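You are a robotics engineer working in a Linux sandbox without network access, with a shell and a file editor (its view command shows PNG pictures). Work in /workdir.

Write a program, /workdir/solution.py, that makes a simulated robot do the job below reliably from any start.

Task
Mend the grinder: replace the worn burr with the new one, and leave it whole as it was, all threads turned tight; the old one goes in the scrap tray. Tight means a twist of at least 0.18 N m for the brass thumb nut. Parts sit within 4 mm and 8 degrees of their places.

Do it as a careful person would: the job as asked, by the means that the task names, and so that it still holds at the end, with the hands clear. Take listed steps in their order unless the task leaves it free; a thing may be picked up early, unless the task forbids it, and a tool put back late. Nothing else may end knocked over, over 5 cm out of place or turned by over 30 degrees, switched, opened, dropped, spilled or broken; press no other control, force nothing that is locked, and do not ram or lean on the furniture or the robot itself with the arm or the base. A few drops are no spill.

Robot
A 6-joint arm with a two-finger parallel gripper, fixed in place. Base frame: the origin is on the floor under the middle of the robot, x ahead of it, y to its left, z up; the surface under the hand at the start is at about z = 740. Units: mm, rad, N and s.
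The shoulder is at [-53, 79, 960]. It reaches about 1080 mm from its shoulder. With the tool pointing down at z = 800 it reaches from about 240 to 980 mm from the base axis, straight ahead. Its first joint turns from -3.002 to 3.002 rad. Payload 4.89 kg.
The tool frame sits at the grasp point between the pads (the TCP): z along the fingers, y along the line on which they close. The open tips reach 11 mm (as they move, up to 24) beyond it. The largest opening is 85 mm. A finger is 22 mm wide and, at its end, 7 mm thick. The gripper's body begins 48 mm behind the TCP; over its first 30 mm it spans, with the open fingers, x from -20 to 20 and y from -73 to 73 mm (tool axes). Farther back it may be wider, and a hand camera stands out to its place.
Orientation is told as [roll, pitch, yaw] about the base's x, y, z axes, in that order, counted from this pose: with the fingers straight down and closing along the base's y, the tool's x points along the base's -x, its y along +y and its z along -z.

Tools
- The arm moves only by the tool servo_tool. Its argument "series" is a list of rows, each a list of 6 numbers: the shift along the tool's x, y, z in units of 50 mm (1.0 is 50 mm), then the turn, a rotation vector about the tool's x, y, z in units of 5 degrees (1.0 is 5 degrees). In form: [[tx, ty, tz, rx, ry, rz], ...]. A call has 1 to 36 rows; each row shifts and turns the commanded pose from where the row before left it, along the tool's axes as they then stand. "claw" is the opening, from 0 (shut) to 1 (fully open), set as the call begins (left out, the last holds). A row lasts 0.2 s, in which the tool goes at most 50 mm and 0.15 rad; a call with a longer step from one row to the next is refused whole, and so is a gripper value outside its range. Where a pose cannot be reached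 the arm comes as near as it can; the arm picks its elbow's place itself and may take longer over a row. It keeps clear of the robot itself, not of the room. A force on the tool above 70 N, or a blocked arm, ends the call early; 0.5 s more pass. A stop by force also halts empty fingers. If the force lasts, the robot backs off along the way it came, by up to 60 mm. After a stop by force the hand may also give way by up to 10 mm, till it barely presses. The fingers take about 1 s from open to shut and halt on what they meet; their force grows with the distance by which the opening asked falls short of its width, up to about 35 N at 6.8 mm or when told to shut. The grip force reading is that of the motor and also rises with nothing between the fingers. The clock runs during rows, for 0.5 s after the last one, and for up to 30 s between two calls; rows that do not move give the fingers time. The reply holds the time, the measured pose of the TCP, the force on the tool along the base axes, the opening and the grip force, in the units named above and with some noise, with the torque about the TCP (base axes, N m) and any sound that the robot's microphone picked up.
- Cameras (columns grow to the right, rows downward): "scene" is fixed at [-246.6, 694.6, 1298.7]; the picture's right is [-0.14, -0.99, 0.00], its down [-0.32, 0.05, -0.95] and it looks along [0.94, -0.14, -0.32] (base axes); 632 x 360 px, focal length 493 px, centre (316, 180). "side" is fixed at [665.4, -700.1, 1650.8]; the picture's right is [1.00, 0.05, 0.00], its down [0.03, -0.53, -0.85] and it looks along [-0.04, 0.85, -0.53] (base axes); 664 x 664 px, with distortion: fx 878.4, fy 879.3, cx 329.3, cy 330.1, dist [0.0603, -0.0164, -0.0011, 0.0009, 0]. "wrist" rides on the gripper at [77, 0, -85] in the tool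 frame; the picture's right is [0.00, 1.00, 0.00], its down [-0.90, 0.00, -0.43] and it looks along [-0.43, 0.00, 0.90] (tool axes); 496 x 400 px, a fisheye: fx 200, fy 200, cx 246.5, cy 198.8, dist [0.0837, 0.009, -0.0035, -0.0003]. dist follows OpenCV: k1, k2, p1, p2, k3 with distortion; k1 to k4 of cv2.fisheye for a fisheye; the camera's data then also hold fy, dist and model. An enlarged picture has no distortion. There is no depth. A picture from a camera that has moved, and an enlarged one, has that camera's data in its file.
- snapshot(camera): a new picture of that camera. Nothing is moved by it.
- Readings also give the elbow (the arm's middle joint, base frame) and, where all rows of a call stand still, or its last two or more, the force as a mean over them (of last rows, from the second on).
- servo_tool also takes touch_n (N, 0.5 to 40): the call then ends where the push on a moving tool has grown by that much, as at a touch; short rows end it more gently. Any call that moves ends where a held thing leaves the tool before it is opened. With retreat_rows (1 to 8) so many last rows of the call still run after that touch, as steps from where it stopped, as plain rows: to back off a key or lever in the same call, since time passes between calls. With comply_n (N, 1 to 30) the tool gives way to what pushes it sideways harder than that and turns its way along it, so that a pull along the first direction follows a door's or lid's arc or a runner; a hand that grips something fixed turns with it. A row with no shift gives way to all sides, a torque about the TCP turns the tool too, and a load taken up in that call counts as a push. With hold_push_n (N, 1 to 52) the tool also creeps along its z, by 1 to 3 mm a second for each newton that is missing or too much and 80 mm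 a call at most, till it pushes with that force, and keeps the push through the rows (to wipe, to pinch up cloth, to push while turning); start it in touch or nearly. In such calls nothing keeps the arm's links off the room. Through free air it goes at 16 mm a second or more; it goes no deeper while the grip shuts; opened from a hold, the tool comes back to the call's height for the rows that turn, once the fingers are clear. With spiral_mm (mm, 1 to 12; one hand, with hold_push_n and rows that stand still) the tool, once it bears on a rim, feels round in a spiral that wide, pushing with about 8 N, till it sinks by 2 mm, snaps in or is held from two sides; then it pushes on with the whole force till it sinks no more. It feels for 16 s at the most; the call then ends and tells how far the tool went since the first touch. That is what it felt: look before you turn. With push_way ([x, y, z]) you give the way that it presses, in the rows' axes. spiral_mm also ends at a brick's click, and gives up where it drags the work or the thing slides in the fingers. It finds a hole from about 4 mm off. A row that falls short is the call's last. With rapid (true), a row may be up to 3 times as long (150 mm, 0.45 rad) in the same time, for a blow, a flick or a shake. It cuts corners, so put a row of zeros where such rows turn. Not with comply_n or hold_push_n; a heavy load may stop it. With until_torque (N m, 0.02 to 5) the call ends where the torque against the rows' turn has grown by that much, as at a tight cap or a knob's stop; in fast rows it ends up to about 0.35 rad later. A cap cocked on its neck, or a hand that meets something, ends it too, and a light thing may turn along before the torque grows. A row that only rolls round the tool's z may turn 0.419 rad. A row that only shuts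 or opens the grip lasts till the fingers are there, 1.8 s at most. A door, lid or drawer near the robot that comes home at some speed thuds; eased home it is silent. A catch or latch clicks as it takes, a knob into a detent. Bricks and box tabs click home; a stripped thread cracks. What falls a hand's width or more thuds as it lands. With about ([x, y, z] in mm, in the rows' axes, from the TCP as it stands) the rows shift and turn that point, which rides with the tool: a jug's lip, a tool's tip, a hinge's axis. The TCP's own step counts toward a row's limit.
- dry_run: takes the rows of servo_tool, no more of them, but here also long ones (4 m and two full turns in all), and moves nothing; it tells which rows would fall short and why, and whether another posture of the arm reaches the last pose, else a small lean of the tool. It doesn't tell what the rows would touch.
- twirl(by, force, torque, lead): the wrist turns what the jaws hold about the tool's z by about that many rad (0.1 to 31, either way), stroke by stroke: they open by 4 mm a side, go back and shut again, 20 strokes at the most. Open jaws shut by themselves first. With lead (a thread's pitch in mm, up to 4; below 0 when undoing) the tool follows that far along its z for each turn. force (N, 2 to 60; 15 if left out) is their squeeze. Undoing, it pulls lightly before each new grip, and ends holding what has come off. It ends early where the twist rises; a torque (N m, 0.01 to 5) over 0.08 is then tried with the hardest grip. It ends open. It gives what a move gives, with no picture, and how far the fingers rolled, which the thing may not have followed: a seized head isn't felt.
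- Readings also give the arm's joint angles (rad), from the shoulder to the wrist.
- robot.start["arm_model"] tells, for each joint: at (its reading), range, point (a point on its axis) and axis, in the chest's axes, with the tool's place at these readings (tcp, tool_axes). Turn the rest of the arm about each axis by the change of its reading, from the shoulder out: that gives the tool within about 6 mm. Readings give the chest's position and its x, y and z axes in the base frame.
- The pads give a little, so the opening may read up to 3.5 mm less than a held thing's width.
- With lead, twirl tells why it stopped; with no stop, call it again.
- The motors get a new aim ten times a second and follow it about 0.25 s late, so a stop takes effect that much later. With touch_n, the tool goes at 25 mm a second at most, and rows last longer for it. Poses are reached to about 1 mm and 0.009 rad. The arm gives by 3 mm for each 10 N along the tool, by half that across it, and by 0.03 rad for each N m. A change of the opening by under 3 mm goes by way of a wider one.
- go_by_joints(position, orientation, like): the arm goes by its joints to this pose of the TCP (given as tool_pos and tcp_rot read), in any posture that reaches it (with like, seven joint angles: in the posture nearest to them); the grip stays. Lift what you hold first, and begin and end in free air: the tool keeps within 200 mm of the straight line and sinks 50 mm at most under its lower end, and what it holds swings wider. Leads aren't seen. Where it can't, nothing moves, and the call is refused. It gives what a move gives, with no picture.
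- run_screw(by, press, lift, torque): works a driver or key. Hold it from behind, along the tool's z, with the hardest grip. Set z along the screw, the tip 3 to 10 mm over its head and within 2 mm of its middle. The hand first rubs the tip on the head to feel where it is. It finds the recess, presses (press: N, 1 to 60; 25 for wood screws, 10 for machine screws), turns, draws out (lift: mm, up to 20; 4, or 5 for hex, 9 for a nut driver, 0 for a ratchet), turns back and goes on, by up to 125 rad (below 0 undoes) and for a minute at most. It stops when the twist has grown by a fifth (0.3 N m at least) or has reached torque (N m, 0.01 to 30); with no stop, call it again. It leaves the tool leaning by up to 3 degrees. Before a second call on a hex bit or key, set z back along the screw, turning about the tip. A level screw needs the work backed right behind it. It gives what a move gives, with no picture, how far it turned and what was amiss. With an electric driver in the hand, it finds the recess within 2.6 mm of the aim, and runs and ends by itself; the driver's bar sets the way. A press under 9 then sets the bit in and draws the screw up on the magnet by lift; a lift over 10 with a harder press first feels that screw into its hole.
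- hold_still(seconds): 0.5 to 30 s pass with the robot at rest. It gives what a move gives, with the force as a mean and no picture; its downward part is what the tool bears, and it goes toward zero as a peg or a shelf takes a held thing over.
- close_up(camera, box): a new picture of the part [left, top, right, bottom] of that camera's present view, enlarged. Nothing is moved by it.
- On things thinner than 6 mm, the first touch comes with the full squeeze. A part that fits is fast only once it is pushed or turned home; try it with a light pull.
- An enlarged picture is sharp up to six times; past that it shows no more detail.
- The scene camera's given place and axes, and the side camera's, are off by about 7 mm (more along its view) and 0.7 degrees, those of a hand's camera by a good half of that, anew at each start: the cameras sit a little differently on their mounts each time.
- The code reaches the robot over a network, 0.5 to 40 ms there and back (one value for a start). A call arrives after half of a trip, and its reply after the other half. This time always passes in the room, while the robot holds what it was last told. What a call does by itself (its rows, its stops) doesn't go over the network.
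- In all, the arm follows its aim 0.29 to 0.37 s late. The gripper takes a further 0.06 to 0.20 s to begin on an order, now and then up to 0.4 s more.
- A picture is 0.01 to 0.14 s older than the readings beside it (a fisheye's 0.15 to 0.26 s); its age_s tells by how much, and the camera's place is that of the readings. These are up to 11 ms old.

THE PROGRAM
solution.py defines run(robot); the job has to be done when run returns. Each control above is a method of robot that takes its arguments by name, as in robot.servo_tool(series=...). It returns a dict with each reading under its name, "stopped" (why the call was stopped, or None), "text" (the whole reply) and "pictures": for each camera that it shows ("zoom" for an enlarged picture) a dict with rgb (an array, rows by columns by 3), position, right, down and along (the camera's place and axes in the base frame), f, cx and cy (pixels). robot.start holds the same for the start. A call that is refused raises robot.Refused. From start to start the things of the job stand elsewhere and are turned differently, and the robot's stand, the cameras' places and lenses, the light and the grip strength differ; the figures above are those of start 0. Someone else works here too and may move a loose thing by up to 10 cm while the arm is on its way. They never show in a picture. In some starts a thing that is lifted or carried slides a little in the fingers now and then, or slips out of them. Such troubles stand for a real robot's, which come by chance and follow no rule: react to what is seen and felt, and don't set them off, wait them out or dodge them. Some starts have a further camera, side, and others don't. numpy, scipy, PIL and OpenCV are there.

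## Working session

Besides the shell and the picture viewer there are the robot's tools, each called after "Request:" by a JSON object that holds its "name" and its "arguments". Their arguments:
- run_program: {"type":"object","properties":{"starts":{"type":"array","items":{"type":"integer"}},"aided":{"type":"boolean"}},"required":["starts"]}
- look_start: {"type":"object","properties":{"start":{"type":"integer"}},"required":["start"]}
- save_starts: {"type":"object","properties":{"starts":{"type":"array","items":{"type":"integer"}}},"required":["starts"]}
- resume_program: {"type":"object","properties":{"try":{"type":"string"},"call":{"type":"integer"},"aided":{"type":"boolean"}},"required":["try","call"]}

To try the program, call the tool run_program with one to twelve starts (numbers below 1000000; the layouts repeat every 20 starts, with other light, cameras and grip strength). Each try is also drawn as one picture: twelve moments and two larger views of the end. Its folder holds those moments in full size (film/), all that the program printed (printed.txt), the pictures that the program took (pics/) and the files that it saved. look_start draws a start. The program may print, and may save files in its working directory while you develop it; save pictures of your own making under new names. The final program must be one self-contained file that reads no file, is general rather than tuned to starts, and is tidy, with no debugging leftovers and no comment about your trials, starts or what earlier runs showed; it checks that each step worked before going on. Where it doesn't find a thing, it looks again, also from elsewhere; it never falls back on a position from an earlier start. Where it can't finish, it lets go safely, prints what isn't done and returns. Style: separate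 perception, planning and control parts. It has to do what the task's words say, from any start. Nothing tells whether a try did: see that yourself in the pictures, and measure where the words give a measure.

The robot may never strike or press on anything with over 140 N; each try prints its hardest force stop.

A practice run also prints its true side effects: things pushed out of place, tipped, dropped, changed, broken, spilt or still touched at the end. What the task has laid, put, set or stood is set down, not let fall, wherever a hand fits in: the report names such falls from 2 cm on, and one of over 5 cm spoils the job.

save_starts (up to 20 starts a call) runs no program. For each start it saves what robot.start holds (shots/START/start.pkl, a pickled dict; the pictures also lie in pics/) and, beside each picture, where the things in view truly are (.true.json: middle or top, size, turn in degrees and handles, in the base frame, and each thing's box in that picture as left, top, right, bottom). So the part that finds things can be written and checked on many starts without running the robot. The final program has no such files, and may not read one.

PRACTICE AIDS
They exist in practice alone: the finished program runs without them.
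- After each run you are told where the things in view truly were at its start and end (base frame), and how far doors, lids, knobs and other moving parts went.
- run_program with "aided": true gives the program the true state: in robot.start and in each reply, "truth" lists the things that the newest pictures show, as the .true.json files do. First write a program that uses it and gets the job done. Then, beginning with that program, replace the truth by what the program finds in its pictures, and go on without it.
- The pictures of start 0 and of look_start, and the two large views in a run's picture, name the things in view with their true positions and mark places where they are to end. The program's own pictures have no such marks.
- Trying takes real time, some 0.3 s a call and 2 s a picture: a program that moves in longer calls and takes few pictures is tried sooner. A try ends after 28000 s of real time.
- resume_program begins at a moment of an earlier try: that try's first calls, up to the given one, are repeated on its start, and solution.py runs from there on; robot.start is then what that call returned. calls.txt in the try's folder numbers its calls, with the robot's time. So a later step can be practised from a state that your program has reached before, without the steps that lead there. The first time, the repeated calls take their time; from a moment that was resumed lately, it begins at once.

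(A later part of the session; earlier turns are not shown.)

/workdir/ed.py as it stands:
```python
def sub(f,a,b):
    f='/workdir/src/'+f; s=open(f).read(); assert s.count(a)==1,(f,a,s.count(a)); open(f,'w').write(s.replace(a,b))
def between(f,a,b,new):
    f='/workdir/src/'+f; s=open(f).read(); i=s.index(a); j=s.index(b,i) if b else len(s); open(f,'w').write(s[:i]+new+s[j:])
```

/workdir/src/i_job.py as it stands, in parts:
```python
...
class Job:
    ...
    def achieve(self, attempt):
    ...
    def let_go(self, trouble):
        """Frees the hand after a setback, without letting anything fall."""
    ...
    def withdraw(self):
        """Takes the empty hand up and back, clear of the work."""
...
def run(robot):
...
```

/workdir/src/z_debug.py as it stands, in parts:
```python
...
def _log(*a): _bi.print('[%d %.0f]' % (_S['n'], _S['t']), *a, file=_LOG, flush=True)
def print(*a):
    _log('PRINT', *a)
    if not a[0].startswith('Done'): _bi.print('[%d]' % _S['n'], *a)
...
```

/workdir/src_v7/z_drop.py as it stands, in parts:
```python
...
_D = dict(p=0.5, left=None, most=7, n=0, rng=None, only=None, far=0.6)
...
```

```bash
cd /workdir; cat src/f_planning.py
```

```text
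# =============================================================================
# Planning
# =============================================================================

TIP_MARGIN, HAND_MARGIN, TRAVEL_MARGIN = 0.5, 6.0, 12.0
LINK_RADIUS = 50.0
ELBOW_CORNER = (20, -70)  # behind and to the right of this, the elbow meets the robot's own body
PITCHES = np.radians(np.arange(-55, 60, 5))


def reaching(point, yaw=0.0, lean=0.0):
    """Tool axes with the fingers down, leaning away from the base; yaw 0 has the camera nearest it."""
    return turn(UP * bearing(point)) @ turn(-EY * lean) @ turn(UP * yaw) @ TOOL_DOWN


@lru_cache(maxsize=None)
def hand_points(width):
    """Points of the hand in the tool's frame, and the room that each needs."""
    blocks = hand_blocks(Pose(), width) + [Block(Pose(), *CAMERA_BLOCK)]
    tips = np.vstack([block.points(4) for block in blocks[:2]] + [block.points(8) for block in blocks[2:4]])
    rest = np.vstack([block.points(20) for block in blocks[4:]])
    return np.vstack([tips, rest]), np.r_[np.full(len(tips), TIP_MARGIN), np.full(len(rest), HAND_MARGIN)]


def arch(heights):
    """The lowest curve with no dips that passes over these heights."""
    heights = np.array(heights, float)
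    for start in range(len(heights) - 2):
        slopes = (heights[start + 1:] - heights[start]) / np.arange(1, len(heights) - start)
        heights[start + 1] = heights[start] + slopes.max()
    return heights


def hug(heights):
    """A smooth curve over these heights that comes down steeply beside the high ones."""
    places = np.arange(len(heights))
    return (heights - 15 * (np.hypot(places - places[:, None], 4) - 4)).max(1)


@dataclass
class Grip:
    """How a part sits in the hand."""
    part: Part
    hold: Hold
    pose: Pose              # of the part, in the tool's frame
    drawback: float = 0.0   # how much less safe it is than a deep grip in the middle of the pads

    @property
    def widths(self):
        return self.hold.width, self.hold.opening

    def tool(self, pose):
        """Where the tool is when the part is at that pose."""
        return pose @ self.pose.inverse()


def grip_by(part, hold, spin, lean=0.0, slide=0.0, aside=0.0, depth=0.0):
    """The grip that leans about the line of closing, with the hold that far aside and behind the fingertips."""
    R = turn(spin * (EX if hold.endwise else UP)) @ turn(EY * lean) @ TOOL_DOWN
    ahead = depth - 7 * hold.endwise - tip_reach(hold.width)
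    tool = Pose(UP * (hold.height + slide) + R @ (aside, -hold.offset, ahead), R)
    return Grip(part, hold, tool.inverse(), depth and 14 / depth + 0.03 * aside ** 2 + 0.3 * abs(slide))


def top_grips(part):
    return [grip_by(part, part.top_hold, spin) for spin in circle(part.facets)]


@lru_cache(maxsize=None)
def approaches(part, hold, lean):
    """The (slide, aside, depth) by which a leaning hand gets at a hold without meeting the rest of the part."""
    coming = np.vstack([hand_points(hold.opening)[0] - UP * back for back in (0, 10, 25)])

    def clear(way):
        solid = part.solid(grip_by(part, hold, np.pi / 2, lean, *way).pose)
        return solid.distance(hand_points(hold.width)[0]).min() > -1.5 and solid.distance(coming).min() > 1
    return list(filter(clear, product({-hold.leeway, 0, hold.leeway}, span(8, 4), (2.5, 5, 8))))


def other_grips(scene, part, pose):
    """For each direction from which the part can be gripped as it lies, the grip that suits its surroundings."""
    for hold, lean in product(part.holds, circle(36)):
        tips = np.vstack([block.points(4) for block in hand_blocks(Pose(), hold.opening)[:2]])
        for spin in (-np.pi / 2, np.pi / 2) if hold.endwise else bearing(UP @ pose.R) + circle(24):
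            if grip_by(part, hold, spin, lean).tool(pose).axis[2] < -0.45 and approaches(part, hold, lean):
                grips = [grip_by(part, hold, spin, lean, *way) for way in approaches(part, hold, lean)]
                room = scene.room(np.array([grip.tool(pose).apply(tips) for grip in grips]), part).min(1)
                under = np.maximum([-grip.pose.local(tips)[:, 2].min() for grip in grips], 0)
                costs = np.array([grip.drawback for grip in grips]) + 0.3 * under + tightness(room - TIP_MARGIN)
                yield grips[costs.argmin()]


def tightness(spare):
    return np.where(spare < 0, np.inf, 8 / (1 + np.abs(spare)))


def seat_goals(scene, grip):
    """The goals (see Planner.delivery) that fit a part to the grinder: turned as it was, or to sit the same."""
    seat, period = scene.seat(grip.part), grip.part.period
    if period:
        yield 0.0, [seat]
    yield 0.0, [seat.spun(by) for by in circle(round(2 * np.pi / period) if period else 24)]


def rest_goals(places, tilt, grip):
    """The goals that leave a part at that tilt on one of the places (see Planner.places)."""
    part, options = grip.part, []
    for pitch in PITCHES:
        R = turn(EY * pitch) @ TOOL_DOWN @ grip.pose.R
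        off = abs(angle(R[:, 2], UP) - tilt)
        if off < (part.lean if np.sin(tilt) < 0.1 else np.radians(12)):
            options.append((20 * pitch ** 2 + 200 * off ** 2, pitch, turn(-UP * bearing(R[:, 2])) @ R))
    for strain, pitch, R in sorted(options, key=lambda option: option[0])[:5]:
        for (spot, ways), gap in product(places, (0, 4, 8, 12) if abs(pitch) > 0.2 else (0,)):
            yield strain, [part.resting(turn(UP * way) @ R, spot + UP * gap) for way in ways]


def tray_goals(scene, tilt, grip):
    """The goals that leave a part in the tray, in its middle or nearer the robot."""
    toward = unit(scene.tray.local(UP * scene.level)) * (34, 22, 0)
    spots = [scene.tray.apply(share * toward + UP * TRAY_FLOOR) for share in (0, 0.6, 1)]
    return rest_goals([(spot, circle(12)) for spot in spots], tilt, grip)


class Kinematics:
    """The arm's joints, from the robot's own model of them."""

    def __init__(self, start):
        model = start['arm_model']
        chest = Pose(start['chest position'], np.transpose(start['chest axes']))
        real = np.linalg.norm(model['axis'], axis=1) > 0.5
        self.points = chest.apply(model['point'])[real]
        self.axes = (model['axis'] @ chest.R.T)[real]
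        self.home = np.array(model['at'])[real]
        self.low, self.high = np.array(model['range'])[real].T
        self.tool = chest @ Pose(model['tcp'], np.transpose(model['tool_axes']))

    def chain(self, angles):
        """A point and the axis of each joint, and the tool's pose."""
        moved, points, axes = Pose(), [], []
        for point, axis, change in zip(self.points, self.axes, angles - self.home):
            points.append(moved.apply(point))
            axes.append(moved.R @ axis)
            moved = moved @ Pose().turned(turn(axis * change), point)
        return np.array(points), np.array(axes), moved @ self.tool

    def angles(self, goal, near):
        """The joint angles of a tool pose in the posture near those given; None if out of range."""
        angles = near.copy()
        for _ in range(25):
            points, axes, tool = self.chain(angles)
            error = np.r_[(goal.p - tool.p) / 500, turn_between(tool.R, goal.R)]
            if np.abs(error).max() < 1e-3:
                angles[-1] = wrap(angles[-1])
                in_range = ((angles > self.low + 0.2) & (angles < self.high - 0.2)).all()
                return angles if in_range and (points[2, :2] > ELBOW_CORNER).any() else None
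            slopes = np.c_[np.cross(axes, tool.p - points) / 500, axes]
            step = np.linalg.solve(slopes @ slopes.T + 1e-4 * np.eye(6), slopes @ error)
            angles += step / max(1, 2 * np.abs(step).max())
        return None

    def links(self, angles):
        """Points along the middle of the arm, from the elbow to the wrist."""
        points, axes, _ = self.chain(angles)
        corners = [*points[2:5], points[4] + axes[4] * ((points[5] - points[4]) @ axes[4])]
        return np.vstack([np.linspace(a, b, 8) for a, b in zip(corners, corners[1:])])


class Planner:
    """Chooses grips, places, viewpoints and routes that are in reach and clear of the scene."""

    def __init__(self, scene, kinematics):
        self.scene, self.kinematics = scene, kinematics

    def posture(self, tool):
        near = self.kinematics.home.copy()
        near[0] += wrap(bearing(tool.p) - bearing(self.kinematics.tool.p))
        return self.kinematics.angles(tool, near)

    def within_reach(self, tool):
        """The tool pose, moved away from the robot if the elbow needs that."""
        options = (tool.shifted(unit(tool.p * FLAT) * out) for out in range(0, 300, 20))
        return next((option for option in options if self.posture(option) is not None), tool)

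    def cost(self, tool, widths, but=None, rise=0.0, give=0.0):
        """How crowded and twisted a tool pose is, as are the ways up and back from it; infinite if impossible.

        give is how much higher the tool may stop, where it goes down by touch.
        """
        scene = self.scene
        points, margins = map(np.concatenate, zip(*map(hand_points, widths)))
        points, margins = tool.apply(points) + UP * give, margins + scene.berth
        spare, over_table = 20.0, (points[:, 2] - margins).min() - scene.level
        for away in (0, rise / 2 * UP, -rise / 4 * tool.axis) if rise else (0,):
            spare = min(spare, (scene.distance(points + away, but) - margins).min()) if over_table > 0 else -1
            if spare < 0:
                return np.inf
        angles = self.posture(tool)
        if angles is None or (rise and self.kinematics.angles(tool.shifted(UP * rise), angles) is None):
            return np.inf
        spare = min(spare, scene.room(self.kinematics.links(angles), but).min() - LINK_RADIUS - HAND_MARGIN)
        return 20 - spare + tightness(min(spare, over_table)) + 3 * abs(angles[-1]) + 20 * angle(tool.axis, -UP) ** 2

    def delivery(self, grip, goals):
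        """The tool pose that puts a held part at a goal, or None.

        goals(grip) gives groups of equally good poses of the part, each with its strain, the least first.
        """
        for _, group in goals(grip):
            tools = [grip.tool(goal) for goal in group]
            costs = [self.cost(tool, grip.widths, grip.part, 60, 2) for tool in tools]
            if np.isfinite(min(costs)):
                return tools[np.argmin(costs)]
        return None

    def pickup(self, part, grips, choices):
        """The best grip for the first of these goals that the part can be brought to: (tool, hold, goals) or None."""
        pose = self.scene.poses[part]
        if self.scene.on_axis(part, pose) and pose.tilt < 0.12:
            pose = Pose.level(pose.p, pose.yaw)
        options = [(self.cost(grip.tool(pose), grip.widths, part, 60) + grip.drawback, grip) for grip in grips]
        for goals in choices:
            totals = [(cost + next(goals(grip), [np.inf])[0], grip) for cost, grip in options if np.isfinite(cost)]
            for total, grip in sorted(totals, key=lambda option: option[0])[:30]:
                if np.isfinite(total) and self.delivery(grip, goals):
                    return grip.tool(pose), grip.hold, goals
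        return None

    def places(self, part, near, tilt):
        """Spots to leave a part on at that tilt, each with the directions in which it may then point."""
        lean = 0.8 if np.sin(tilt) > 0.1 else 0.0
        places = [(spot, [way for way in circle(12) if self._can_return(part, spot, way, lean)])
                  for spot in self._free_spots(part, near)]
        return [(spot, ways) for spot, ways in places if ways]

    def _can_return(self, part, spot, way, lean):
        """Whether the hand can come down on a spot, leaning from that direction as it must to stand a part up."""
        axes = [turn(UP * way) @ turn(EY * lean) @ turn(UP * yaw) @ TOOL_DOWN for yaw in (0, np.pi)]
        tools = [Pose(spot + UP * 22 - 15 * R[:, 2], R) for R in axes]
        return any(np.isfinite(self.cost(tool, (FULL_OPENING,), part, 60)) for tool in tools)

    def _free_spots(self, part, near):
        """A few well separated spots with room round them on the bare table, near a point but not at it."""
        scene = self.scene
        cells = scene.table.cells(4)
        room = np.min([self.scene.distance(cells + UP * z, part) for z in (5, 45)], axis=0)
        if part is not NEW_BURR and NEW_BURR in scene.poses:
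            room = np.minimum(room, apart(cells, scene.poses[NEW_BURR].p) - 60)
        cells = cells[(room > part.radius + 65) & (scene.table.to_clutter(cells) > part.radius + 20)
                      & (scene.table.to_edge(cells) > part.radius + 100) & (np.abs(apart(cells, 0) - 640) < 220)]
        spots = []
        for cell in cells[np.argsort(apart(cells, near))]:
            if len(spots) < 6 and all(apart(cell, spot) > 120 for spot in [near, *spots]):
                spots.append(at_height(cell, scene.level))
        return spots

    def vantage(self, point, distance, slant, asides=(0,), yaws=(0, -0.8, 0.8, -1.6, 1.6)):
        """Tool poses, shifted aside from one another, whose camera sees the point from about that far.

        The line of sight leans by slant from the tool's z toward the fingers.
        """
        sight = np.array([-np.sin(slant), 0, np.cos(slant)])
        for farther, lean, yaw in product((0, 30, 80, 150, 230), (0, 0.2, 0.4, 0.6), yaws):
            R, target = reaching(point, yaw, lean), CAMERA_PLACE + (distance + farther) * sight
            tools = [Pose(point - R @ (target + EY * aside), R) for aside in asides]
            if all(self.sees(tool, point) and self.cost(tool, (FULL_OPENING,)) < 16 + 20 * lean ** 2 for tool in tools):
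                return tools
        raise Setback('there is no place to look from')

    def sees(self, tool, point):
        return not any(block.crossed(point, tool.apply(CAMERA_PLACE)) for block in self.scene.screens())

    def route(self, start, goal, outline, laden):
        """Poses that take the outline (points in the tool's frame) from over start to over goal.

        The empty hand goes in an arch. A laden one keeps low, so that a part that slips does not fall far.
        """
        curve, headroom = (hug, 45) if laden else (arch, 60)
        if apart(start.p, goal.p) < 80:
            headroom = TRAVEL_MARGIN
        options = []
        for bulge in (0, 60, 120, 200):
            poses = self._over(self._between(start, goal, bulge), outline, curve, headroom)
            options.append((sum(self.posture(pose) is None for pose in poses[1:-1:2]), poses))
            if options[-1][0] == 0:
                break
        return min(options, key=lambda option: option[0])[1]

    def _between(self, start, goal, bulge):
        """Poses from start to goal that bulge away from the robot, and turn the way the wrist can."""
        ends = self.posture(start), self.posture(goal)
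        count = 2 + int(max(apart(start.p, goal.p) / 10, np.linalg.norm(turn_between(start.R, goal.R)) / 0.1))
        poses = [start.toward(goal, share) for share in np.linspace(0, 1, count)]
        if ends[0] is not None and ends[1] is not None and abs(ends[0][-1] - ends[1][-1]) > 1.5:
            shares = np.linspace(0, 1, max(count, 30))
            poses = [Pose(start.toward(goal, share).p, self.kinematics.chain(angles)[2].R)
                     for share, angles in zip(shares, np.linspace(*ends, len(shares)))]
            poses[0], poses[-1] = start, goal
        bulges = min(bulge, apart(start.p, goal.p) / 2) * np.sin(np.linspace(0, np.pi, len(poses)))
        return [pose.shifted(unit(pose.p * FLAT) * out) for pose, out in zip(poses, bulges)]

    def _over(self, poses, outline, curve, headroom):
        """The poses, set on the lowest curve on which the outline and the wrist are clear of everything."""
        scene = self.scene
        heights = np.array([pose.p[2] for pose in poses])
        swept = np.array([pose.apply(outline) for pose in poses])
        wrists = np.array([self._wrist(pose) for pose in poses])
        least = heights + scene.level + max(headroom, scene.berth) - swept[..., 2].min(1)
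        least[[0, -1]] = np.maximum(least, heights)[[0, -1]]
        while True:
            lifts = curve(least) - heights
            rise = lifts[:, None, None] * UP
            room = np.minimum(scene.distance(swept + rise).min(1), scene.distance(wrists + rise).min(1) - LINK_RADIUS)
            short = TRAVEL_MARGIN + scene.berth - room
            if short.max() <= 0:
                return [pose.shifted(UP * lift) for pose, lift in zip(poses, lifts)]
            least = np.where(short > 0, heights + lifts + np.maximum(short, 3), least)

    def _wrist(self, tool):
        angles = self.posture(tool)
        return np.tile(tool.apply(UP * -250), (16, 1)) if angles is None else self.kinematics.links(angles)[8:]
```

```bash
cd /workdir; cat src/g_control.py; cat src/z_debug.py src/z_drop.py exp.py build.sh
```

```text
# =============================================================================
# Control
# =============================================================================

ROW_SHIFT, ROW_TURN, MOST_ROWS = 50.0, np.radians(5), 36
STILL = [0.0] * 6


def paced(poses, step):
    """A pose for each row along a chain of poses, at most step apart, starting and ending slowly."""
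    marks = np.cumsum([0] + [max(np.linalg.norm(b.p - a.p) / step, np.linalg.norm(turn_between(a.R, b.R)) / 0.13)
                             for a, b in zip(poses, poses[1:])])
    if marks[-1] < 0.1 / step:
        return []
    rows = np.arange(int(marks[-1]) + 4)
    speeds = np.minimum(1, np.minimum((rows + 1) / 2.5, (len(rows) - rows) / 4))
    places = np.interp(np.cumsum(speeds) / speeds.sum() * marks[-1], marks, np.arange(len(poses)))
    links = np.minimum(places.astype(int), len(poses) - 2)
    return [poses[link].toward(poses[link + 1], place - link) for link, place in zip(links, places)]


class Arm:
    """Moves the tool through poses, and keeps the commanded pose (aim) and the latest readings."""

    def __init__(self, robot):
        self.robot = robot
        self._read(robot.start)
        self.aim = self.pose

    def _read(self, reply):
        self.pose = Pose(reply['tool_pos'], Rotation.from_euler('xyz', reply['tcp_rot']).as_matrix() @ TOOL_DOWN)
        self.width, self.stopped = reply['width'], reply['stopped'] or ''

    def _send(self, rows, **options):
        self._read(self.robot.servo_tool(series=rows, **options))
        if self.stopped or 'hold_push_n' in options:
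            self.aim = self.pose
        if 'left the tool' in self.stopped:
            raise Dropped('the part slipped out of the fingers')
        if 'passed its limit' in self.stopped or (self.stopped and set(options) <= {'claw'}):
            raise Setback('the arm was stopped: ' + self.stopped)

    def follow(self, poses, rest=2, **options):
        """One row for each pose, then rows at rest; ends early at a stop that the options ask for."""
        poses = list(poses) + [poses[-1] if poses else self.aim] * rest
        for first in range(0, len(poses), MOST_ROWS):
            rows = []
            for pose in poses[first:first + MOST_ROWS]:
                shift, twist = self.aim.local(pose.p), turn_between(self.aim.R, pose.R) @ self.aim.R
                shift, twist = shift * (np.linalg.norm(shift) > 0.1), twist * (np.linalg.norm(twist) > 0.002)
                rows.append([*(shift / ROW_SHIFT).tolist(), *(twist / ROW_TURN).tolist()])
                self.aim = self.aim @ Pose(shift, turn(twist))
            self._send(rows, **options)
            if self.stopped:
                return

    def move(self, poses, **options):
        """Follows poses through free air. The arm's error is mostly chance, so little of it is taken as bias."""
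        self.follow(poses, **options)
        error = self.pose.p - self.aim.p
        if np.linalg.norm(error) > 8:
            self.aim = self.pose
            raise Setback('the arm fell short of its pose')
        self.aim = self.aim.toward(self.pose, 0.15)

    def advance(self, way, length, touch, step):
        """Goes straight along a direction; tells whether a touch of that many N stopped it."""
        start = self.aim
        gone = np.cumsum(np.minimum(step, 1 + 0.4 * np.arange(length + 1)))
        self.follow([start.shifted(way * each) for each in [*gone[gone < length], length]], touch_n=touch)
        if self.stopped:
            self.aim = start.shifted(way * ((self.pose.p - start.p) @ way))
        return bool(self.stopped)

    def probe(self, height, touch, step=2.0):
        """Goes straight up or down to a height, or until a touch."""
        rise = height - self.aim.p[2]
        return self.advance(UP * np.sign(rise), abs(rise), touch, step)

    def fingers(self, opening):
        self._send([STILL], claw=opening / FULL_OPENING)

    def feel_for_hole(self):
        self._send([STILL] * 3, hold_push_n=8, spiral_mm=3)

    def roll_pressing(self, by, push, **options):
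        """Rolls about the tool's z, clockwise from above, while pushing along it."""
        count = int(abs(by) / 0.135) + 1
        self._send([[0.0] * 5 + [by / count / ROW_TURN]] * count + [STILL] * 2, hold_push_n=push, **options)

    def twirl(self, direction, torque):
        """Screws what is between the fingers down (1) or up (-1); returns the robot's account of it."""
        reply = self.robot.twirl(by=31 * direction, force=20, torque=torque, lead=THREAD_PITCH * direction)
        self._read(reply)
        self.aim = self.pose
        return reply['text']


class Camera:
    """The wrist camera."""

    def __init__(self, robot, arm, scene):
        self.robot, self.arm, self.scene = robot, arm, scene
        self.sample = robot.start['pictures']['wrist']
        self.mount = arm.pose.inverse() @ View(self.sample).camera

    def _view(self, picture):
        tool = self.arm.pose
        return View(picture, tool, self.mount, hand_blocks(tool, self.arm.width) + self.scene.screens())

    def snapshot(self):
        return self._view(self.robot.snapshot(camera='wrist')['pictures']['wrist'])

    def zoom(self, point, radius):
        """An enlarged view of what lies within the radius of the point."""
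        whole = self._view(self.sample)
        half = np.clip(radius * whole.scale(point), 20, 120)
        centre = np.clip(whole.project(point), half, whole.size - half)
        box = np.rint([centre - half, centre + half]).astype(int).ravel().tolist()
        return self._view(self.robot.close_up(camera='wrist', box=box)['pictures']['zoom'])


class Hand:
    """Takes, carries, sets down, fits and screws parts."""

    def __init__(self, arm, camera, planner, scene):
        self.arm, self.camera, self.planner, self.scene = arm, camera, planner, scene
        self.grip = None

    @property
    def held(self):
        return self.grip and self.grip.part

    def held_pose(self):
        return self.arm.pose @ self.grip.pose

    def travel(self, goal, opening=FULL_OPENING):
        """Up, over all that is in the way, and down to the goal; empty fingers take the opening on the way."""
        arm = self.arm
        outline = [hand_points(round(arm.width))[0],
                   self.held.solid(self.grip.pose).points(12) if self.held else hand_points(opening)[0]]
        way = self.planner.route(arm.aim, goal, np.vstack(outline), bool(self.held))
        rise, onward = paced([arm.aim, way[0]], 15), paced(way, 20 if self.held else 40) + paced([way[-1], goal], 15)
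        if self.held or abs(arm.width - opening) < 3:
            arm.move(rise + onward)
        else:
            arm.follow(rise, rest=0)
            arm.move(onward, claw=opening / FULL_OPENING)
        self._check_width()

    def _check_width(self):
        if self.held and not self.grip.hold.felt(self.arm.width, 6):
            raise Dropped(f'the {self.held.name} is not between the fingers')

    def take(self, part, tool, hold):
        """Comes in to the tool pose along the fingers, and grips the part."""
        fingertips = tool.apply(UP * tip_reach(hold.opening))
        back = ((fingertips - part.solid(self.scene.poses[part]).points()) @ tool.axis).max() + 8
        hover = tool.shifted(-back * tool.axis)
        self.travel(hover.shifted(UP * 8), hold.opening)
        self.arm.move(paced([self.arm.aim, hover], 6))
        length = (tool.p - self.arm.aim.p) @ tool.axis
        if self.arm.advance(tool.axis, length, 6, 3.0) and (tool.p - self.arm.pose.p) @ tool.axis > 1.5:
            self.arm.advance(-tool.axis, length, 15, 3.0)
            raise Setback(f'the fingers met something short of the {part.name}')
        self.arm.fingers(0)
        if not hold.felt(self.arm.width, 4):
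            self.arm.fingers(hold.opening)
            raise Setback(f'the fingers missed the {part.name}')
        self.grip = Grip(part, hold, tool.inverse() @ self.scene.poses.pop(part))

    def lift(self):
        """Draws the held part off the grinder or the table; tells whether it came free."""
        part, pose, start = self.held, self.held_pose(), self.arm.aim.p[2]
        rise = 0 if self.scene.on_table(part, pose) else self.scene.seat(part).p[2] + part.entry - part.extent(pose)[0]
        if self.arm.probe(start + max(rise, 0) + 8, 8, 4.0):
            self.arm.probe(start, 15)
            return False
        self._check_width()
        return True

    def release(self):
        """Opens the fingers, and notes where the part is likely to lie."""
        part, pose, opening, scene = self.held, self.held_pose(), self.grip.hold.opening, self.scene
        if scene.on_table(part, pose):
            pose = part.settled(pose, scene.floor(part.middle(pose)))
        scene.poses[part], self.grip = scene.corrected(part, pose), None
        self.arm.fingers(opening)

    def _delivery(self, goals):
        tool = self.planner.delivery(self.grip, goals)
        if tool is None:
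            raise Setback(f'there is no clear way to put the {self.held.name} down')
        return tool

    def bring(self, goals, entry=0.0):
        """Carries the held part to just over where it will touch; returns the tool's height at the goal."""
        part = self.held
        self.travel(self._delivery(goals).shifted(UP * (entry + 16)))
        pose = self.held_pose()
        view = self.camera.zoom(part.middle(pose), 1.25 * part.radius + 10)
        quality, pose = find_in_hand(part, pose, view)
        if quality > 0.75 * part.proof:
            self.grip.pose = view.tool.inverse() @ pose
        tool = self._delivery(goals)
        hover = tool.shifted(UP * (entry + 5))
        if apart(hover.p, self.arm.aim.p) > 6 or np.linalg.norm(turn_between(hover.R, self.arm.aim.R)) > 0.1:
            self.travel(hover.shifted(UP * 11))
        self.arm.move(paced([self.arm.aim, hover], 6))
        return tool.p[2]

    def set_down(self, goals):
        height = self.bring(goals)
        for touch in (3, 6):
            self.arm.probe(height - 12, touch, 1.5)
            if self.arm.pose.p[2] < height + 4:
                return self.release()
        raise Setback(f'something is under the {self.held.name}')

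    def insert(self, goals):
        """Lowers the held part onto its seat, feeling for the way where it catches."""
        part = self.held
        for _ in range(2):
            height = self.bring(goals, part.entry)
            for catch in range(4):
                if catch:
                    self.arm.feel_for_hole()
                if not self.arm.probe(height - 7, 5):
                    raise Setback(f'there is no seat under the {part.name}')
                if self.arm.pose.p[2] < height + 2.5:
                    return self.release()
            self.lift()
        raise Setback(f'the {part.name} does not go down to its seat')

    def unscrew(self):
        """Turns the held nut up its thread; tells whether it came off and is still held."""
        if 'still held' not in self.arm.twirl(-1, 0.6):
            return False
        self.arm.fingers(0)
        return self.lift()

    def start_thread(self, goals):
        """Sets the held nut on the shaft, turns it back till it lies true, then on until it holds."""
        for _ in range(3):
            height = self.bring(goals, NUT.entry)
            self.arm.probe(height, 3, 1.0)
            if self.arm.pose.p[2] > height + NUT.entry:
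                self.arm.feel_for_hole()
            self.arm.roll_pressing(-2.1, 4)
            self.arm.roll_pressing(4.5, 4, until_torque=0.25)
            if not self.lift():
                return self.release()
        raise Setback('the thumb nut does not catch its thread')

    def tighten(self):
        """Screws the held nut home; tells whether the twist rose to tight."""
        return any('rose to the torque' in self.arm.twirl(1, 1.7 * TIGHT_TORQUE) for _ in range(3))




# ---------------------------------------------------------------- test harness (not in the final program)
import pickle as _pk, time as _tm, traceback as _tb, builtins as _bi
np.set_printoptions(precision=2, suppress=True, linewidth=250)
_LOG = open('log.txt', 'w'); _DATA = []; _S = dict(n=0, t=0, truth={}, job=None, cpu=_tm.process_time())
_NAMES = {'lid': 'grinder lid', 'hopper': 'grinder hopper', 'thumb nut': 'brass thumb nut', 'auger': 'bean auger', 'gasket': 'hopper gasket'}
def _log(*a): _bi.print('[%d %.0f]' % (_S['n'], _S['t']), *a, file=_LOG, flush=True)
def print(*a):
    _log('PRINT', *a)
    if not a[0].startswith('Done'): _bi.print('[%d]' % _S['n'], *a)
_SKIP = ('time_s', 'tool_pos', 'tcp_rot', 'contact_force', 'ft_torque', 'width', 'grasp_force', 'joint angles', 'elbow', 'chest position', 'chest axes', "joints allow a turn about the tool's z of", 'mean force')
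class _Proxy:
    def __init__(s, r): s._r = r; s.start = r.start; s.Refused = r.Refused
    def __getattr__(s, name):
        def call(**kw):
            cpu = _tm.process_time() - _S['cpu']
            r = getattr(s._r, name)(**kw); _S['n'] += 1; _S['t'] = r.get('time_s', _S['t']); _S['cpu'] = _tm.process_time()
            for t in r.get('truth') or []: _S['truth'][t['name']] = dict(t, n=_S['n'])
            k = {a: (len(b) if a == 'series' else round(b, 2) if isinstance(b, float) else b) for a, b in kw.items()}
            if 'tool_pos' in r:
                arm = _S['job'].arm
                extra = [l[:170] for l in r['text'].split('\n') if l.split(':')[0] not in _SKIP]
                _log('  .', name, k, 'p', r['tool_pos'], 'e', np.array(r['tool_pos']) - arm.aim.p, 'r', r['tcp_rot'], 'F', r.get('mean force', r['contact_force']), 'T', r['ft_torque'], 'w', r['width'], r['grasp_force'], 'q7', r['joint angles'][-1], extra or '', 'cpu %.1f' % cpu if cpu > 2 else '')
            else:
                _log('  .', name, k, 'cpu %.1f' % cpu if cpu > 2 else '')
                j = _S['job']; pic = dict(list(r['pictures'].values())[0])
                pic['rgb'] = cv2.imencode('.jpg', np.asarray(pic['rgb']), [cv2.IMWRITE_JPEG_QUALITY, 98, cv2.IMWRITE_JPEG_SAMPLING_FACTOR, cv2.IMWRITE_JPEG_SAMPLING_FACTOR_444])[1].tobytes()
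                m = j.hand.camera.mount
                _DATA.append(dict(n=_S['n'], tag=name, pic=pic, p=j.arm.pose.p, R=j.arm.pose.R, w=j.arm.width, mount=(m.p, m.R), truth=r.get('truth'), scene=_scene(j.scene)))
            return r
        return call
def _scene(s):
    f = lambda p: p and (p.p, p.R)
    return dict(level=s.level, grinder=f(s.grinder), tray=f(s.tray), card=f(s.card), poses={k.name: f(v) for k, v in s.poses.items()}, warmth=s.table and s.table.warmth)
def _ps(p): return p and '%s yaw %.1f tilt %.1f' % (p.p, np.degrees(p.yaw), np.degrees(p.tilt))
def _err(part, pose):
    t = _S['truth'].get(_NAMES.get(part.name, part.name))
    if not t or pose is None or 'centre' not in t: return ''
    return 'ERR %s true yaw %s tilt %s (@%d)' % (part.middle(pose) - t['centre'], t.get('yaw'), t.get('tilt'), t['n'])
def _wrap(owner, name, show):
    f = owner[name] if isinstance(owner, dict) else getattr(owner, name)
    def g(*a, **k):
        r = f(*a, **k); _log(name.upper(), show(r, *a, **k)); return r
    owner.__setitem__(name, g) if isinstance(owner, dict) else setattr(owner, name, g)
_G = globals()
_wrap(_G, 'find_part', lambda r, part, g, v, s: '%s v%d q %.2f %s %s' % (part.name, len(v), r[0], _ps(r[1]), _err(part, r[1])))
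_wrap(_G, 'find_anyhow', lambda r, part, v, s, m, reach: '%s v%d at %s reach %.0f q %.2f G%s %s %s' % (part.name, len(v), s.grinder.local(m).round(), reach[0], r[0], r[1] and s.grinder.local(part.middle(r[1])).round(), _ps(r[1]), _err(part, r[1])))
_wrap(_G, 'find_in_hand', lambda r, part, pose, v: '%s q %.2f slid %s tipped %.1f spin %.1f %s' % (part.name, r[0], (r[1].p - pose.p) @ v.tool.R, np.degrees(angle(r[1].axis, pose.axis)), np.degrees(wrap(r[1].yaw - pose.yaw)), _err(part, r[1])))
_wrap(_G, 'find_fixture', lambda r, shape, *a: '%s q %.2f %s' % ([k for k in ('TRAY', 'CARD', 'GRINDER_BODY', 'GRINDER_TOP') if _G[k] is shape][0], r[0], _ps(r[1])))
_wrap(_G, 'calibrate', lambda r, v, *a: 'mount %s lid %s q %.2f %s' % (r[0].p, r[1].p, support(LID.shape, r[1], v), _err(LID, r[1])))
_wrap(_G, 'strange_spots', lambda r, *a: [s[:2].round() for s in r])
_wrap(Hand, 'bring', lambda r, h, *a: '%s height %.1f' % (h.held.name, r))
_wrap(Planner, 'pickup', lambda r, pl, part, g, c: '%s %s %s' % (part.name, 'top' if isinstance(g, list) else 'any', r and (_ps(r[0]), r[1].width, 'choice', c.index(r[2]))))
_wrap(Scene, 'move_grinder', lambda r, s, p: _ps(p))
_init = Job.__init__
def _job_init(self, robot): _init(self, robot); _S['job'] = self
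Job.__init__ = _job_init
_main = run
def run(robot):
    try: _main(_Proxy(robot))
    except Exception:
        _log(_tb.format_exc()); _bi.print('CRASH', _tb.format_exc()[-300:])
    finally: _pk.dump(_DATA, open('data.pkl', 'wb'))


# ---------------------------------------------------------------- drop harness (not in the final program)
_D = dict(p=0.5, left=None, most=7, n=0, rng=None, only=None, far=0.6)
_take, _follow = Hand.take, Arm.follow
def _take2(self, part, tool, hold):
    _D['left'] = None
    pose = self.scene.poses[part]
    _take(self, part, tool, hold)
    if _D['rng'] is None: _D['rng'] = np.random.default_rng(int(abs(self.camera.mount.p[0]) * 1e5) + _D.get('seed', 0))
    r = _D['rng']
    if pose.tilt < 0.3 and _D['n'] < _D['most'] and r.random() < _D['p'] and (not _D['only'] or part.name in _D['only']):
        _D['left'] = r.uniform(60, 260) if r.random() < _D['far'] else r.uniform(22, 50)
def _follow2(self, poses, rest=2, **o):
    hand = _S['job'].hand; poses = list(poses)
    if hand.held and _D['left'] is not None and poses:
        last = self.aim
        for k, pose in enumerate(poses):
            _D['left'] -= np.linalg.norm(pose.p - last.p); last = pose
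            if _D['left'] < 0:
                _follow(self, poses[:k + 1], 0, **o)
                if self.stopped: _D['left'] = 30; return
                _D['left'] = None; _D['n'] += 1
                hp = hand.held_pose()
                _log('DROP', hand.held.name, 'foot %.0f over table, in grinder frame' % (hp.p[2] - hand.scene.level), hand.scene.grinder.local(hp.p))
                self._read(self.robot.servo_tool(series=[STILL] * 3, claw=min(85, self.width + 16) / 85))
                raise Dropped('dropped by the harness')
    _follow(self, poses, rest, **o)
Hand.take, Arm.follow = _take2, _follow2
_D.update(far=0.75, p=0.3, most=3)
#!/bin/bash
# build.sh [extra files]: solution.py from the pieces; extra files (test harness) are appended
cd /workdir; cat src/[a-y]_*.py "$@" > solution.py; python3 -c "import solution" ; rm -f log.txt; wc -l solution.py
```

```bash
cd /workdir; rm /tmp/gask.pkl; python3 - <<'E'
from ed import *
between('i_job.py',"def run(robot):",None,'''def run(robot):
    job = Job(robot)
    steps = job.steps()
    try:
        while steps:
            job.achieve(steps[0][1])
            print(f'Done: {steps.pop(0)[0]}.')
    except Exception as trouble:
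        print(f'Stopped: {trouble}. Not done: {"; ".join(name for name, _ in steps)}.')
        with suppress(Setback, robot.Refused):
            job.let_go(trouble)
    job.withdraw()
''')
sub('z_debug.py',"_main = run\n","""_ach = Job.achieve
def _achieve(self, a):
    try: return _ach(self, a)
    except (Stuck, Setback): raise
    except Exception:
        _log(_tb.format_exc()); _bi.print('CRASH', _tb.format_exc()[-300:]); raise
Job.achieve = _achieve
_main = run
""")
E
sed -n 1,60p src/a_geometry.py; ./build.sh src/z_debug.py src/z_drop.py exp.py; df -h /workdir | tail -1
```

```text
"""Replaces the worn burr of a coffee grinder.

The grinder is taken apart from the top, its parts are parked on the table, the worn burr goes in
the scrap tray, and all is put back over the new burr. Each step is a loop of looking, deciding
and acting, which ends only when a look shows the part where it belongs.
"""

from contextlib import suppress
from dataclasses import dataclass
from functools import lru_cache, partial
from itertools import product

import cv2
import numpy as np
from scipy import ndimage
from scipy.optimize import least_squares
from scipy.spatial.transform import Rotation


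class Setback(Exception):
    """A step went wrong; the job looks again and retries."""


class Dropped(Setback):
    """The held part left the fingers."""


class Blocked(Setback):
    """There is no room for the fingers to take a part."""


class Stuck(Exception):
    """The job cannot go on."""


# =============================================================================
# Geometry (mm, rad, N)
# =============================================================================

EX, EY, UP = np.eye(3)
FLAT = EX + EY


def unit(v):
    return v / np.maximum(np.linalg.norm(v, axis=-1, keepdims=True), 1e-9)


def turn(vector):
    return cv2.Rodrigues(np.array(vector, float))[0]


def turn_between(a, b):
    """The rotation vector, in base axes, that takes the orientation a to b."""
    return Rotation.from_matrix(b @ a.T).as_rotvec()


def swing(a, b):
    """The shortest rotation that takes the direction a to b."""
    return turn(unit(np.cross(a, b)) * angle(a, b))

2091 solution.py
/dev/vda        252G  5.5G   76G   7% /
```

Request:
{"name": "run_program", "arguments": {"starts": [207,216,214], "aided": true}}

```text
start 207: the program ran to its end; ended at 1014 s after 343 calls; force stops 0; side effects: none; picture: runs/034_start207/film.png
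truly, at the start (base frame, mm): new burr middle [274.0, 518.0, 752.0], turned 108.0 degrees; ring carrier middle [619.0, 527.0, 874.0], turned -45.0 degrees; hopper gasket middle [619.0, 527.0, 874.0], turned -45.0 degrees; grinder hopper middle [619.0, 527.0, 922.0], turned -45.0 degrees; grinder lid middle [619.0, 527.0, 972.0], turned -45.0 degrees; scrap tray top [873.0, 357.0, 744.0], turned -45.0 degrees
truly, at the end (base frame, mm): new burr middle [619.0, 527.0, 867.0], turned 78.0 degrees; ring carrier middle [619.0, 527.0, 874.0], turned -46.0 degrees; hopper gasket middle [619.0, 527.0, 874.0], turned -46.0 degrees; grinder hopper middle [620.0, 527.0, 922.0], turned -48.0 degrees; grinder lid middle [619.0, 526.0, 972.0], turned -48.0 degrees; worn burr middle [871.0, 355.0, 756.0], turned -45.0 degrees; scrap tray top [873.0, 357.0, 744.0], turned -45.0 degrees
[48] Trying again: dropped by the harness.

start 216: the program ran to its end; ended at 1156 s after 384 calls; force stops 0; side effects: none; picture: runs/034_start216/film.png
truly, at the start (base frame, mm): new burr middle [406.0, 308.0, 752.0], turned 119.0 degrees; ring carrier middle [689.0, 385.0, 874.0], turned -45.0 degrees; hopper gasket middle [689.0, 385.0, 874.0], turned -45.0 degrees; grinder hopper middle [689.0, 385.0, 922.0], turned -45.0 degrees; grinder lid middle [689.0, 385.0, 972.0], turned -45.0 degrees; scrap tray top [944.0, 216.0, 744.0], turned -45.0 degrees
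truly, at the end (base frame, mm): new burr middle [690.0, 386.0, 867.0], turned 104.0 degrees; ring carrier middle [690.0, 386.0, 874.0], turned -45.0 degrees; hopper gasket middle [690.0, 385.0, 874.0], turned -45.0 degrees; grinder hopper middle [690.0, 385.0, 922.0], turned 1.0 degrees; grinder lid middle [691.0, 385.0, 972.0], turned -45.0 degrees; worn burr middle [944.0, 216.0, 756.0], turned 153.0 degrees; scrap tray top [944.0, 216.0, 744.0], turned -45.0 degrees
[68] Trying again: dropped by the harness.
[149] Trying again: dropped by the harness.
[202] Trying again: dropped by the harness.

start 214: the program ran to its end; ended at 1268 s after 425 calls; force stops 0; side effects: none; picture: runs/034_start214/film.png
truly, at the start (base frame, mm): new burr middle [556.0, -48.0, 752.0], turned -91.0 degrees; ring carrier middle [660.0, -165.0, 874.0], turned -90.0 degrees; hopper gasket middle [660.0, -165.0, 874.0], turned -90.0 degrees; grinder hopper middle [660.0, -165.0, 922.0], turned -90.0 degrees; grinder lid middle [660.0, -165.0, 972.0], turned -90.0 degrees; scrap tray top [720.0, -465.0, 744.0], turned -90.0 degrees
truly, at the end (base frame, mm): new burr middle [661.0, -165.0, 867.0], turned -102.0 degrees; ring carrier middle [659.0, -166.0, 874.0], turned -90.0 degrees; hopper gasket middle [659.0, -166.0, 874.0], turned -90.0 degrees; grinder hopper middle [659.0, -165.0, 922.0], turned -88.0 degrees; grinder lid middle [660.0, -165.0, 972.0], turned -90.0 degrees; worn burr middle [719.0, -465.0, 756.0], turned -119.0 degrees; scrap tray top [720.0, -465.0, 744.0], turned -90.0 degrees; coffee grinder middle [630.0, -165.0, 821.0], turned -90.0 degrees
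[89] Trying again: dropped by the harness.
[184] Trying again: dropped by the harness.
[216] Trying again: dropped by the harness.
```

```bash
cd /workdir; cat ev.sh; for s in 207 216 214; do echo == $s; grep -E "DROP|gasket" runs/034_start$s/log.txt | cut -c1-200; done
```

```text
#!/bin/bash
# ev.sh run from to : events only
awk -v a=$2 -v b=$3 '{n=substr($1,2)+0; if (n>=a && n<=b) print}' runs/$1/log.txt | grep -v "^\[[0-9 ]*\]   \." | sed 's/  */ /g; s/ true yaw/ ty/; s/FIND_//' | cut -c1-${4:-170}
== 207
[47 104] DROP lid foot 147 over table, in grinder frame [-183.87  -13.84  147.15]
[304 937] FIND_PART gasket v2 q 0.56 [618.86 527.45 869.29] yaw -44.7 tilt 0.0 ERR [-0.14  0.45  0.79] true yaw -46.0 tilt 0 (@304)
[304 937] PRINT Done: fit the gasket.
== 216
[67 143] DROP hopper foot 45 over table, in grinder frame [156.3  -63.07  44.93]
[148 511] DROP thumb nut foot 100 over table, in grinder frame [-112.42  -66.77   99.83]
[201 642] DROP worn burr foot 85 over table, in grinder frame [118.45  18.35  85.36]
[345 1080] FIND_PART gasket v2 q 0.64 [690.57 385.28 869.56] yaw -44.2 tilt 0.0 ERR [-0.43 -0.72  1.06] true yaw -45.0 tilt 0 (@345)
[345 1080] PRINT Done: fit the gasket.
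== 214
[88 187] DROP ring carrier foot 112 over table, in grinder frame [  -2.   -127.8   112.34]
[183 596] DROP auger foot 103 over table, in grinder frame [ 70.2   95.76 103.2 ]
[215 679] DROP worn burr foot 169 over table, in grinder frame [ 37.51   8.48 168.96]
[386 1190] FIND_PART gasket v2 q 0.56 [ 658.97 -165.63  869.16] yaw -89.4 tilt 0.0 ERR [-0.03  0.37  0.66] true yaw -90.0 tilt 0 (@386)
[386 1190] PRINT Done: fit the gasket.
```

```bash
cd /workdir; grep -A0 -E "DROP ring" runs/0[23]*/log.txt | cut -c1-160 | tail -40; for s in 207 216; do grep -E "FIND_(ANYHOW|PART) ring" runs/033_start$s/log.txt | cut -c1-170 | head -8; done
```

```text
--
runs/022_start6/log.txt:[77 196] DROP ring carrier [  4.4   -3.95 182.55]
--
runs/024_start103/log.txt:[77 200] DROP ring carrier [-26.89  41.07 180.49]
--
runs/024_start105/log.txt:[78 207] DROP ring carrier [-45.43  32.04 181.29]
--
runs/028_start128/log.txt:[81 170] DROP ring carrier foot 157 over table, in grinder frame [  0.42   0.63 156.92]
--
runs/028_start128/log.txt:[327 1023] DROP ring carrier foot 52 over table, in grinder frame [-185.61 -179.96   52.22]
--
runs/028_start128/log.txt:[352 1079] DROP ring carrier foot 44 over table, in grinder frame [-184.36 -179.56   43.82]
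--
runs/028_start132/log.txt:[342 1012] DROP ring carrier foot 32 over table, in grinder frame [  -2.84 -226.9    32.27]
--
runs/028_start135/log.txt:[81 171] DROP ring carrier foot 153 over table, in grinder frame [ -0.61  -0.24 153.16]
--
runs/028_start135/log.txt:[315 972] DROP ring carrier foot 53 over table, in grinder frame [  84.12 -282.38   52.75]
--
runs/028_start135/log.txt:[342 1031] DROP ring carrier foot 44 over table, in grinder frame [  84.4  -282.41   44.15]
--
runs/028_start135/log.txt:[367 1088] DROP ring carrier foot 102 over table, in grinder frame [  57.62 -198.13  102.46]
--
runs/033_start207/log.txt:[85 178] DROP ring carrier foot 146 over table, in grinder frame [  1.25 -99.93 146.27]
--
runs/033_start208/log.txt:[88 189] DROP ring carrier foot 179 over table, in grinder frame [-17.35 -16.78 178.63]
--
runs/033_start210/log.txt:[89 191] DROP ring carrier foot 180 over table, in grinder frame [  0.37   0.16 180.16]
--
runs/033_start213/log.txt:[88 189] DROP ring carrier foot 159 over table, in grinder frame [ -0.3   -1.22 159.36]
--
runs/033_start214/log.txt:[89 197] DROP ring carrier foot 178 over table, in grinder frame [ -0.05 -25.29 178.41]
--
runs/033_start216/log.txt:[85 182] DROP ring carrier foot 144 over table, in grinder frame [  0.6    0.29 144.38]
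--
runs/033_start216/log.txt:[110 264] DROP ring carrier foot 164 over table, in grinder frame [  0.33  -0.52 163.68]
--
runs/033_start216/log.txt:[136 348] DROP ring carrier foot 167 over table, in grinder frame [  7.59 -73.23 167.18]
--
runs/034_start214/log.txt:[88 187] DROP ring carrier foot 112 over table, in grinder frame [  -2.   -127.8   112.34]
[79 160] FIND_PART ring carrier v2 q 0.79 [619.03 527.27 857.13] yaw -45.1 tilt 0.0 ERR [0.03 0.27 0.63] true yaw -45.0 tilt 0 (@79)
[96 201] FIND_ANYHOW ring carrier v4 at [  0.   0. 156.] reach 62 q 0.32 G[  5.   7. 125.] [625.01 527.49 847.77] yaw -18.6 tilt 7.4 ERR [182.21 110.93  98.12] true yaw -
[105 230] FIND_ANYHOW ring carrier v4 at [  5.   7. 125.] reach 15 q 0.41 G[ -1.   1. 134.] [618.83 526.95 856.65] yaw -10.4 tilt 4.9 ERR [173.79 111.45 107.08] true yaw 
[115 256] FIND_PART ring carrier v2 q 0.28 [617.6  525.38 856.65] yaw -43.4 tilt 4.9 ERR [172.53 109.88 107.08] true yaw -61.0 tilt 136 (@115)
[123 276] FIND_ANYHOW ring carrier v4 at [  0.   0. 156.] reach 62 q 0.30 G[  6.   6. 128.] [625.25 525.65 850.6 ] yaw 23.2 tilt 6.2 ERR [181.69 109.86 101.  ] true yaw -
[133 306] FIND_ANYHOW ring carrier v4 at [ -40. -201.   32.] reach 32 q 0.71 G[ -46. -201.   27.] [432.38 415.91 779.56] yaw 118.6 tilt 135.5 ERR [-0.41  0.07  0.08] true
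[153 360] FIND_PART ring carrier v2 q 0.66 [404.32 386.52 780.02] yaw 137.6 tilt 136.0 ERR [-2.29  2.76 -0.57] true yaw -36.0 tilt 135 (@148)
[162 393] FIND_PART ring carrier v2 q 0.55 [401.78 376.6  780.02] yaw 149.8 tilt 136.0 ERR [-5.14 -6.39 -0.57] true yaw -36.0 tilt 135 (@148)
[80 170] FIND_PART ring carrier v2 q 0.61 [689.62 385.46 856.41] yaw -44.9 tilt 0.0 ERR [ 0.62  0.46 -0.09] true yaw -45.0 tilt 0 (@80)
[96 206] FIND_ANYHOW ring carrier v4 at [  0.   0. 156.] reach 62 q 0.82 G[ -0.  -0. 134.] [689.07 385.03 855.99] yaw -44.9 tilt 0.0 ERR [ 0.06  0.04 -0.51] true yaw -45.
[105 240] FIND_ANYHOW ring carrier v4 at [ -0.  -0. 134.] reach 15 q 0.83 G[  0.  -0. 135.] [689.15 384.92 856.45] yaw -44.9 tilt 0.0 ERR [ 0.15 -0.08 -0.05] true yaw -45
[121 287] FIND_ANYHOW ring carrier v4 at [  0.   0. 156.] reach 62 q 0.81 G[  0.  -1. 134.] [689.2  384.8  855.81] yaw -45.1 tilt 0.1 ERR [ 0.18 -0.18 -0.69] true yaw -45
[130 321] FIND_ANYHOW ring carrier v4 at [  0.  -1. 134.] reach 15 q 0.83 G[  0.  -1. 135.] [689.17 384.76 856.45] yaw -45.0 tilt 0.0 ERR [ 0.16 -0.24 -0.05] true yaw -45
[147 372] FIND_ANYHOW ring carrier v4 at [  0.   0. 156.] reach 62 q 0.28 G[ -1.   1. 139.] [687.09 378.75 862.53] yaw 84.3 tilt 27.6 ERR [122.62 134.46 114.03] true yaw 
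[157 403] FIND_ANYHOW ring carrier v4 at [   6. -181.   32.] reach 32 q 0.68 G[   6. -181.   24.] [563.7  257.67 779.8 ] yaw 154.7 tilt 157.1 ERR [ 0.47  0.01 -0.32] true
[180 456] FIND_PART ring carrier v2 q 0.19 [549.17 205.22 779.3 ] yaw 67.0 tilt 136.0 ERR [11.03  1.73  3.72] true yaw -123.0 tilt 162 (@180)
```

```bash
cd /workdir; python3 - <<'E'
from ed import *
sub('z_drop.py',"r.uniform(60, 260) if","r.uniform(*_D.get('span', (60, 260))) if")
E
echo "_D.update(far=1, p=1, most=1, only=['ring carrier'], span=(115, 170))" > exp.py; ./build.sh src/z_debug.py src/z_drop.py exp.py
```

```text
2091 solution.py
```

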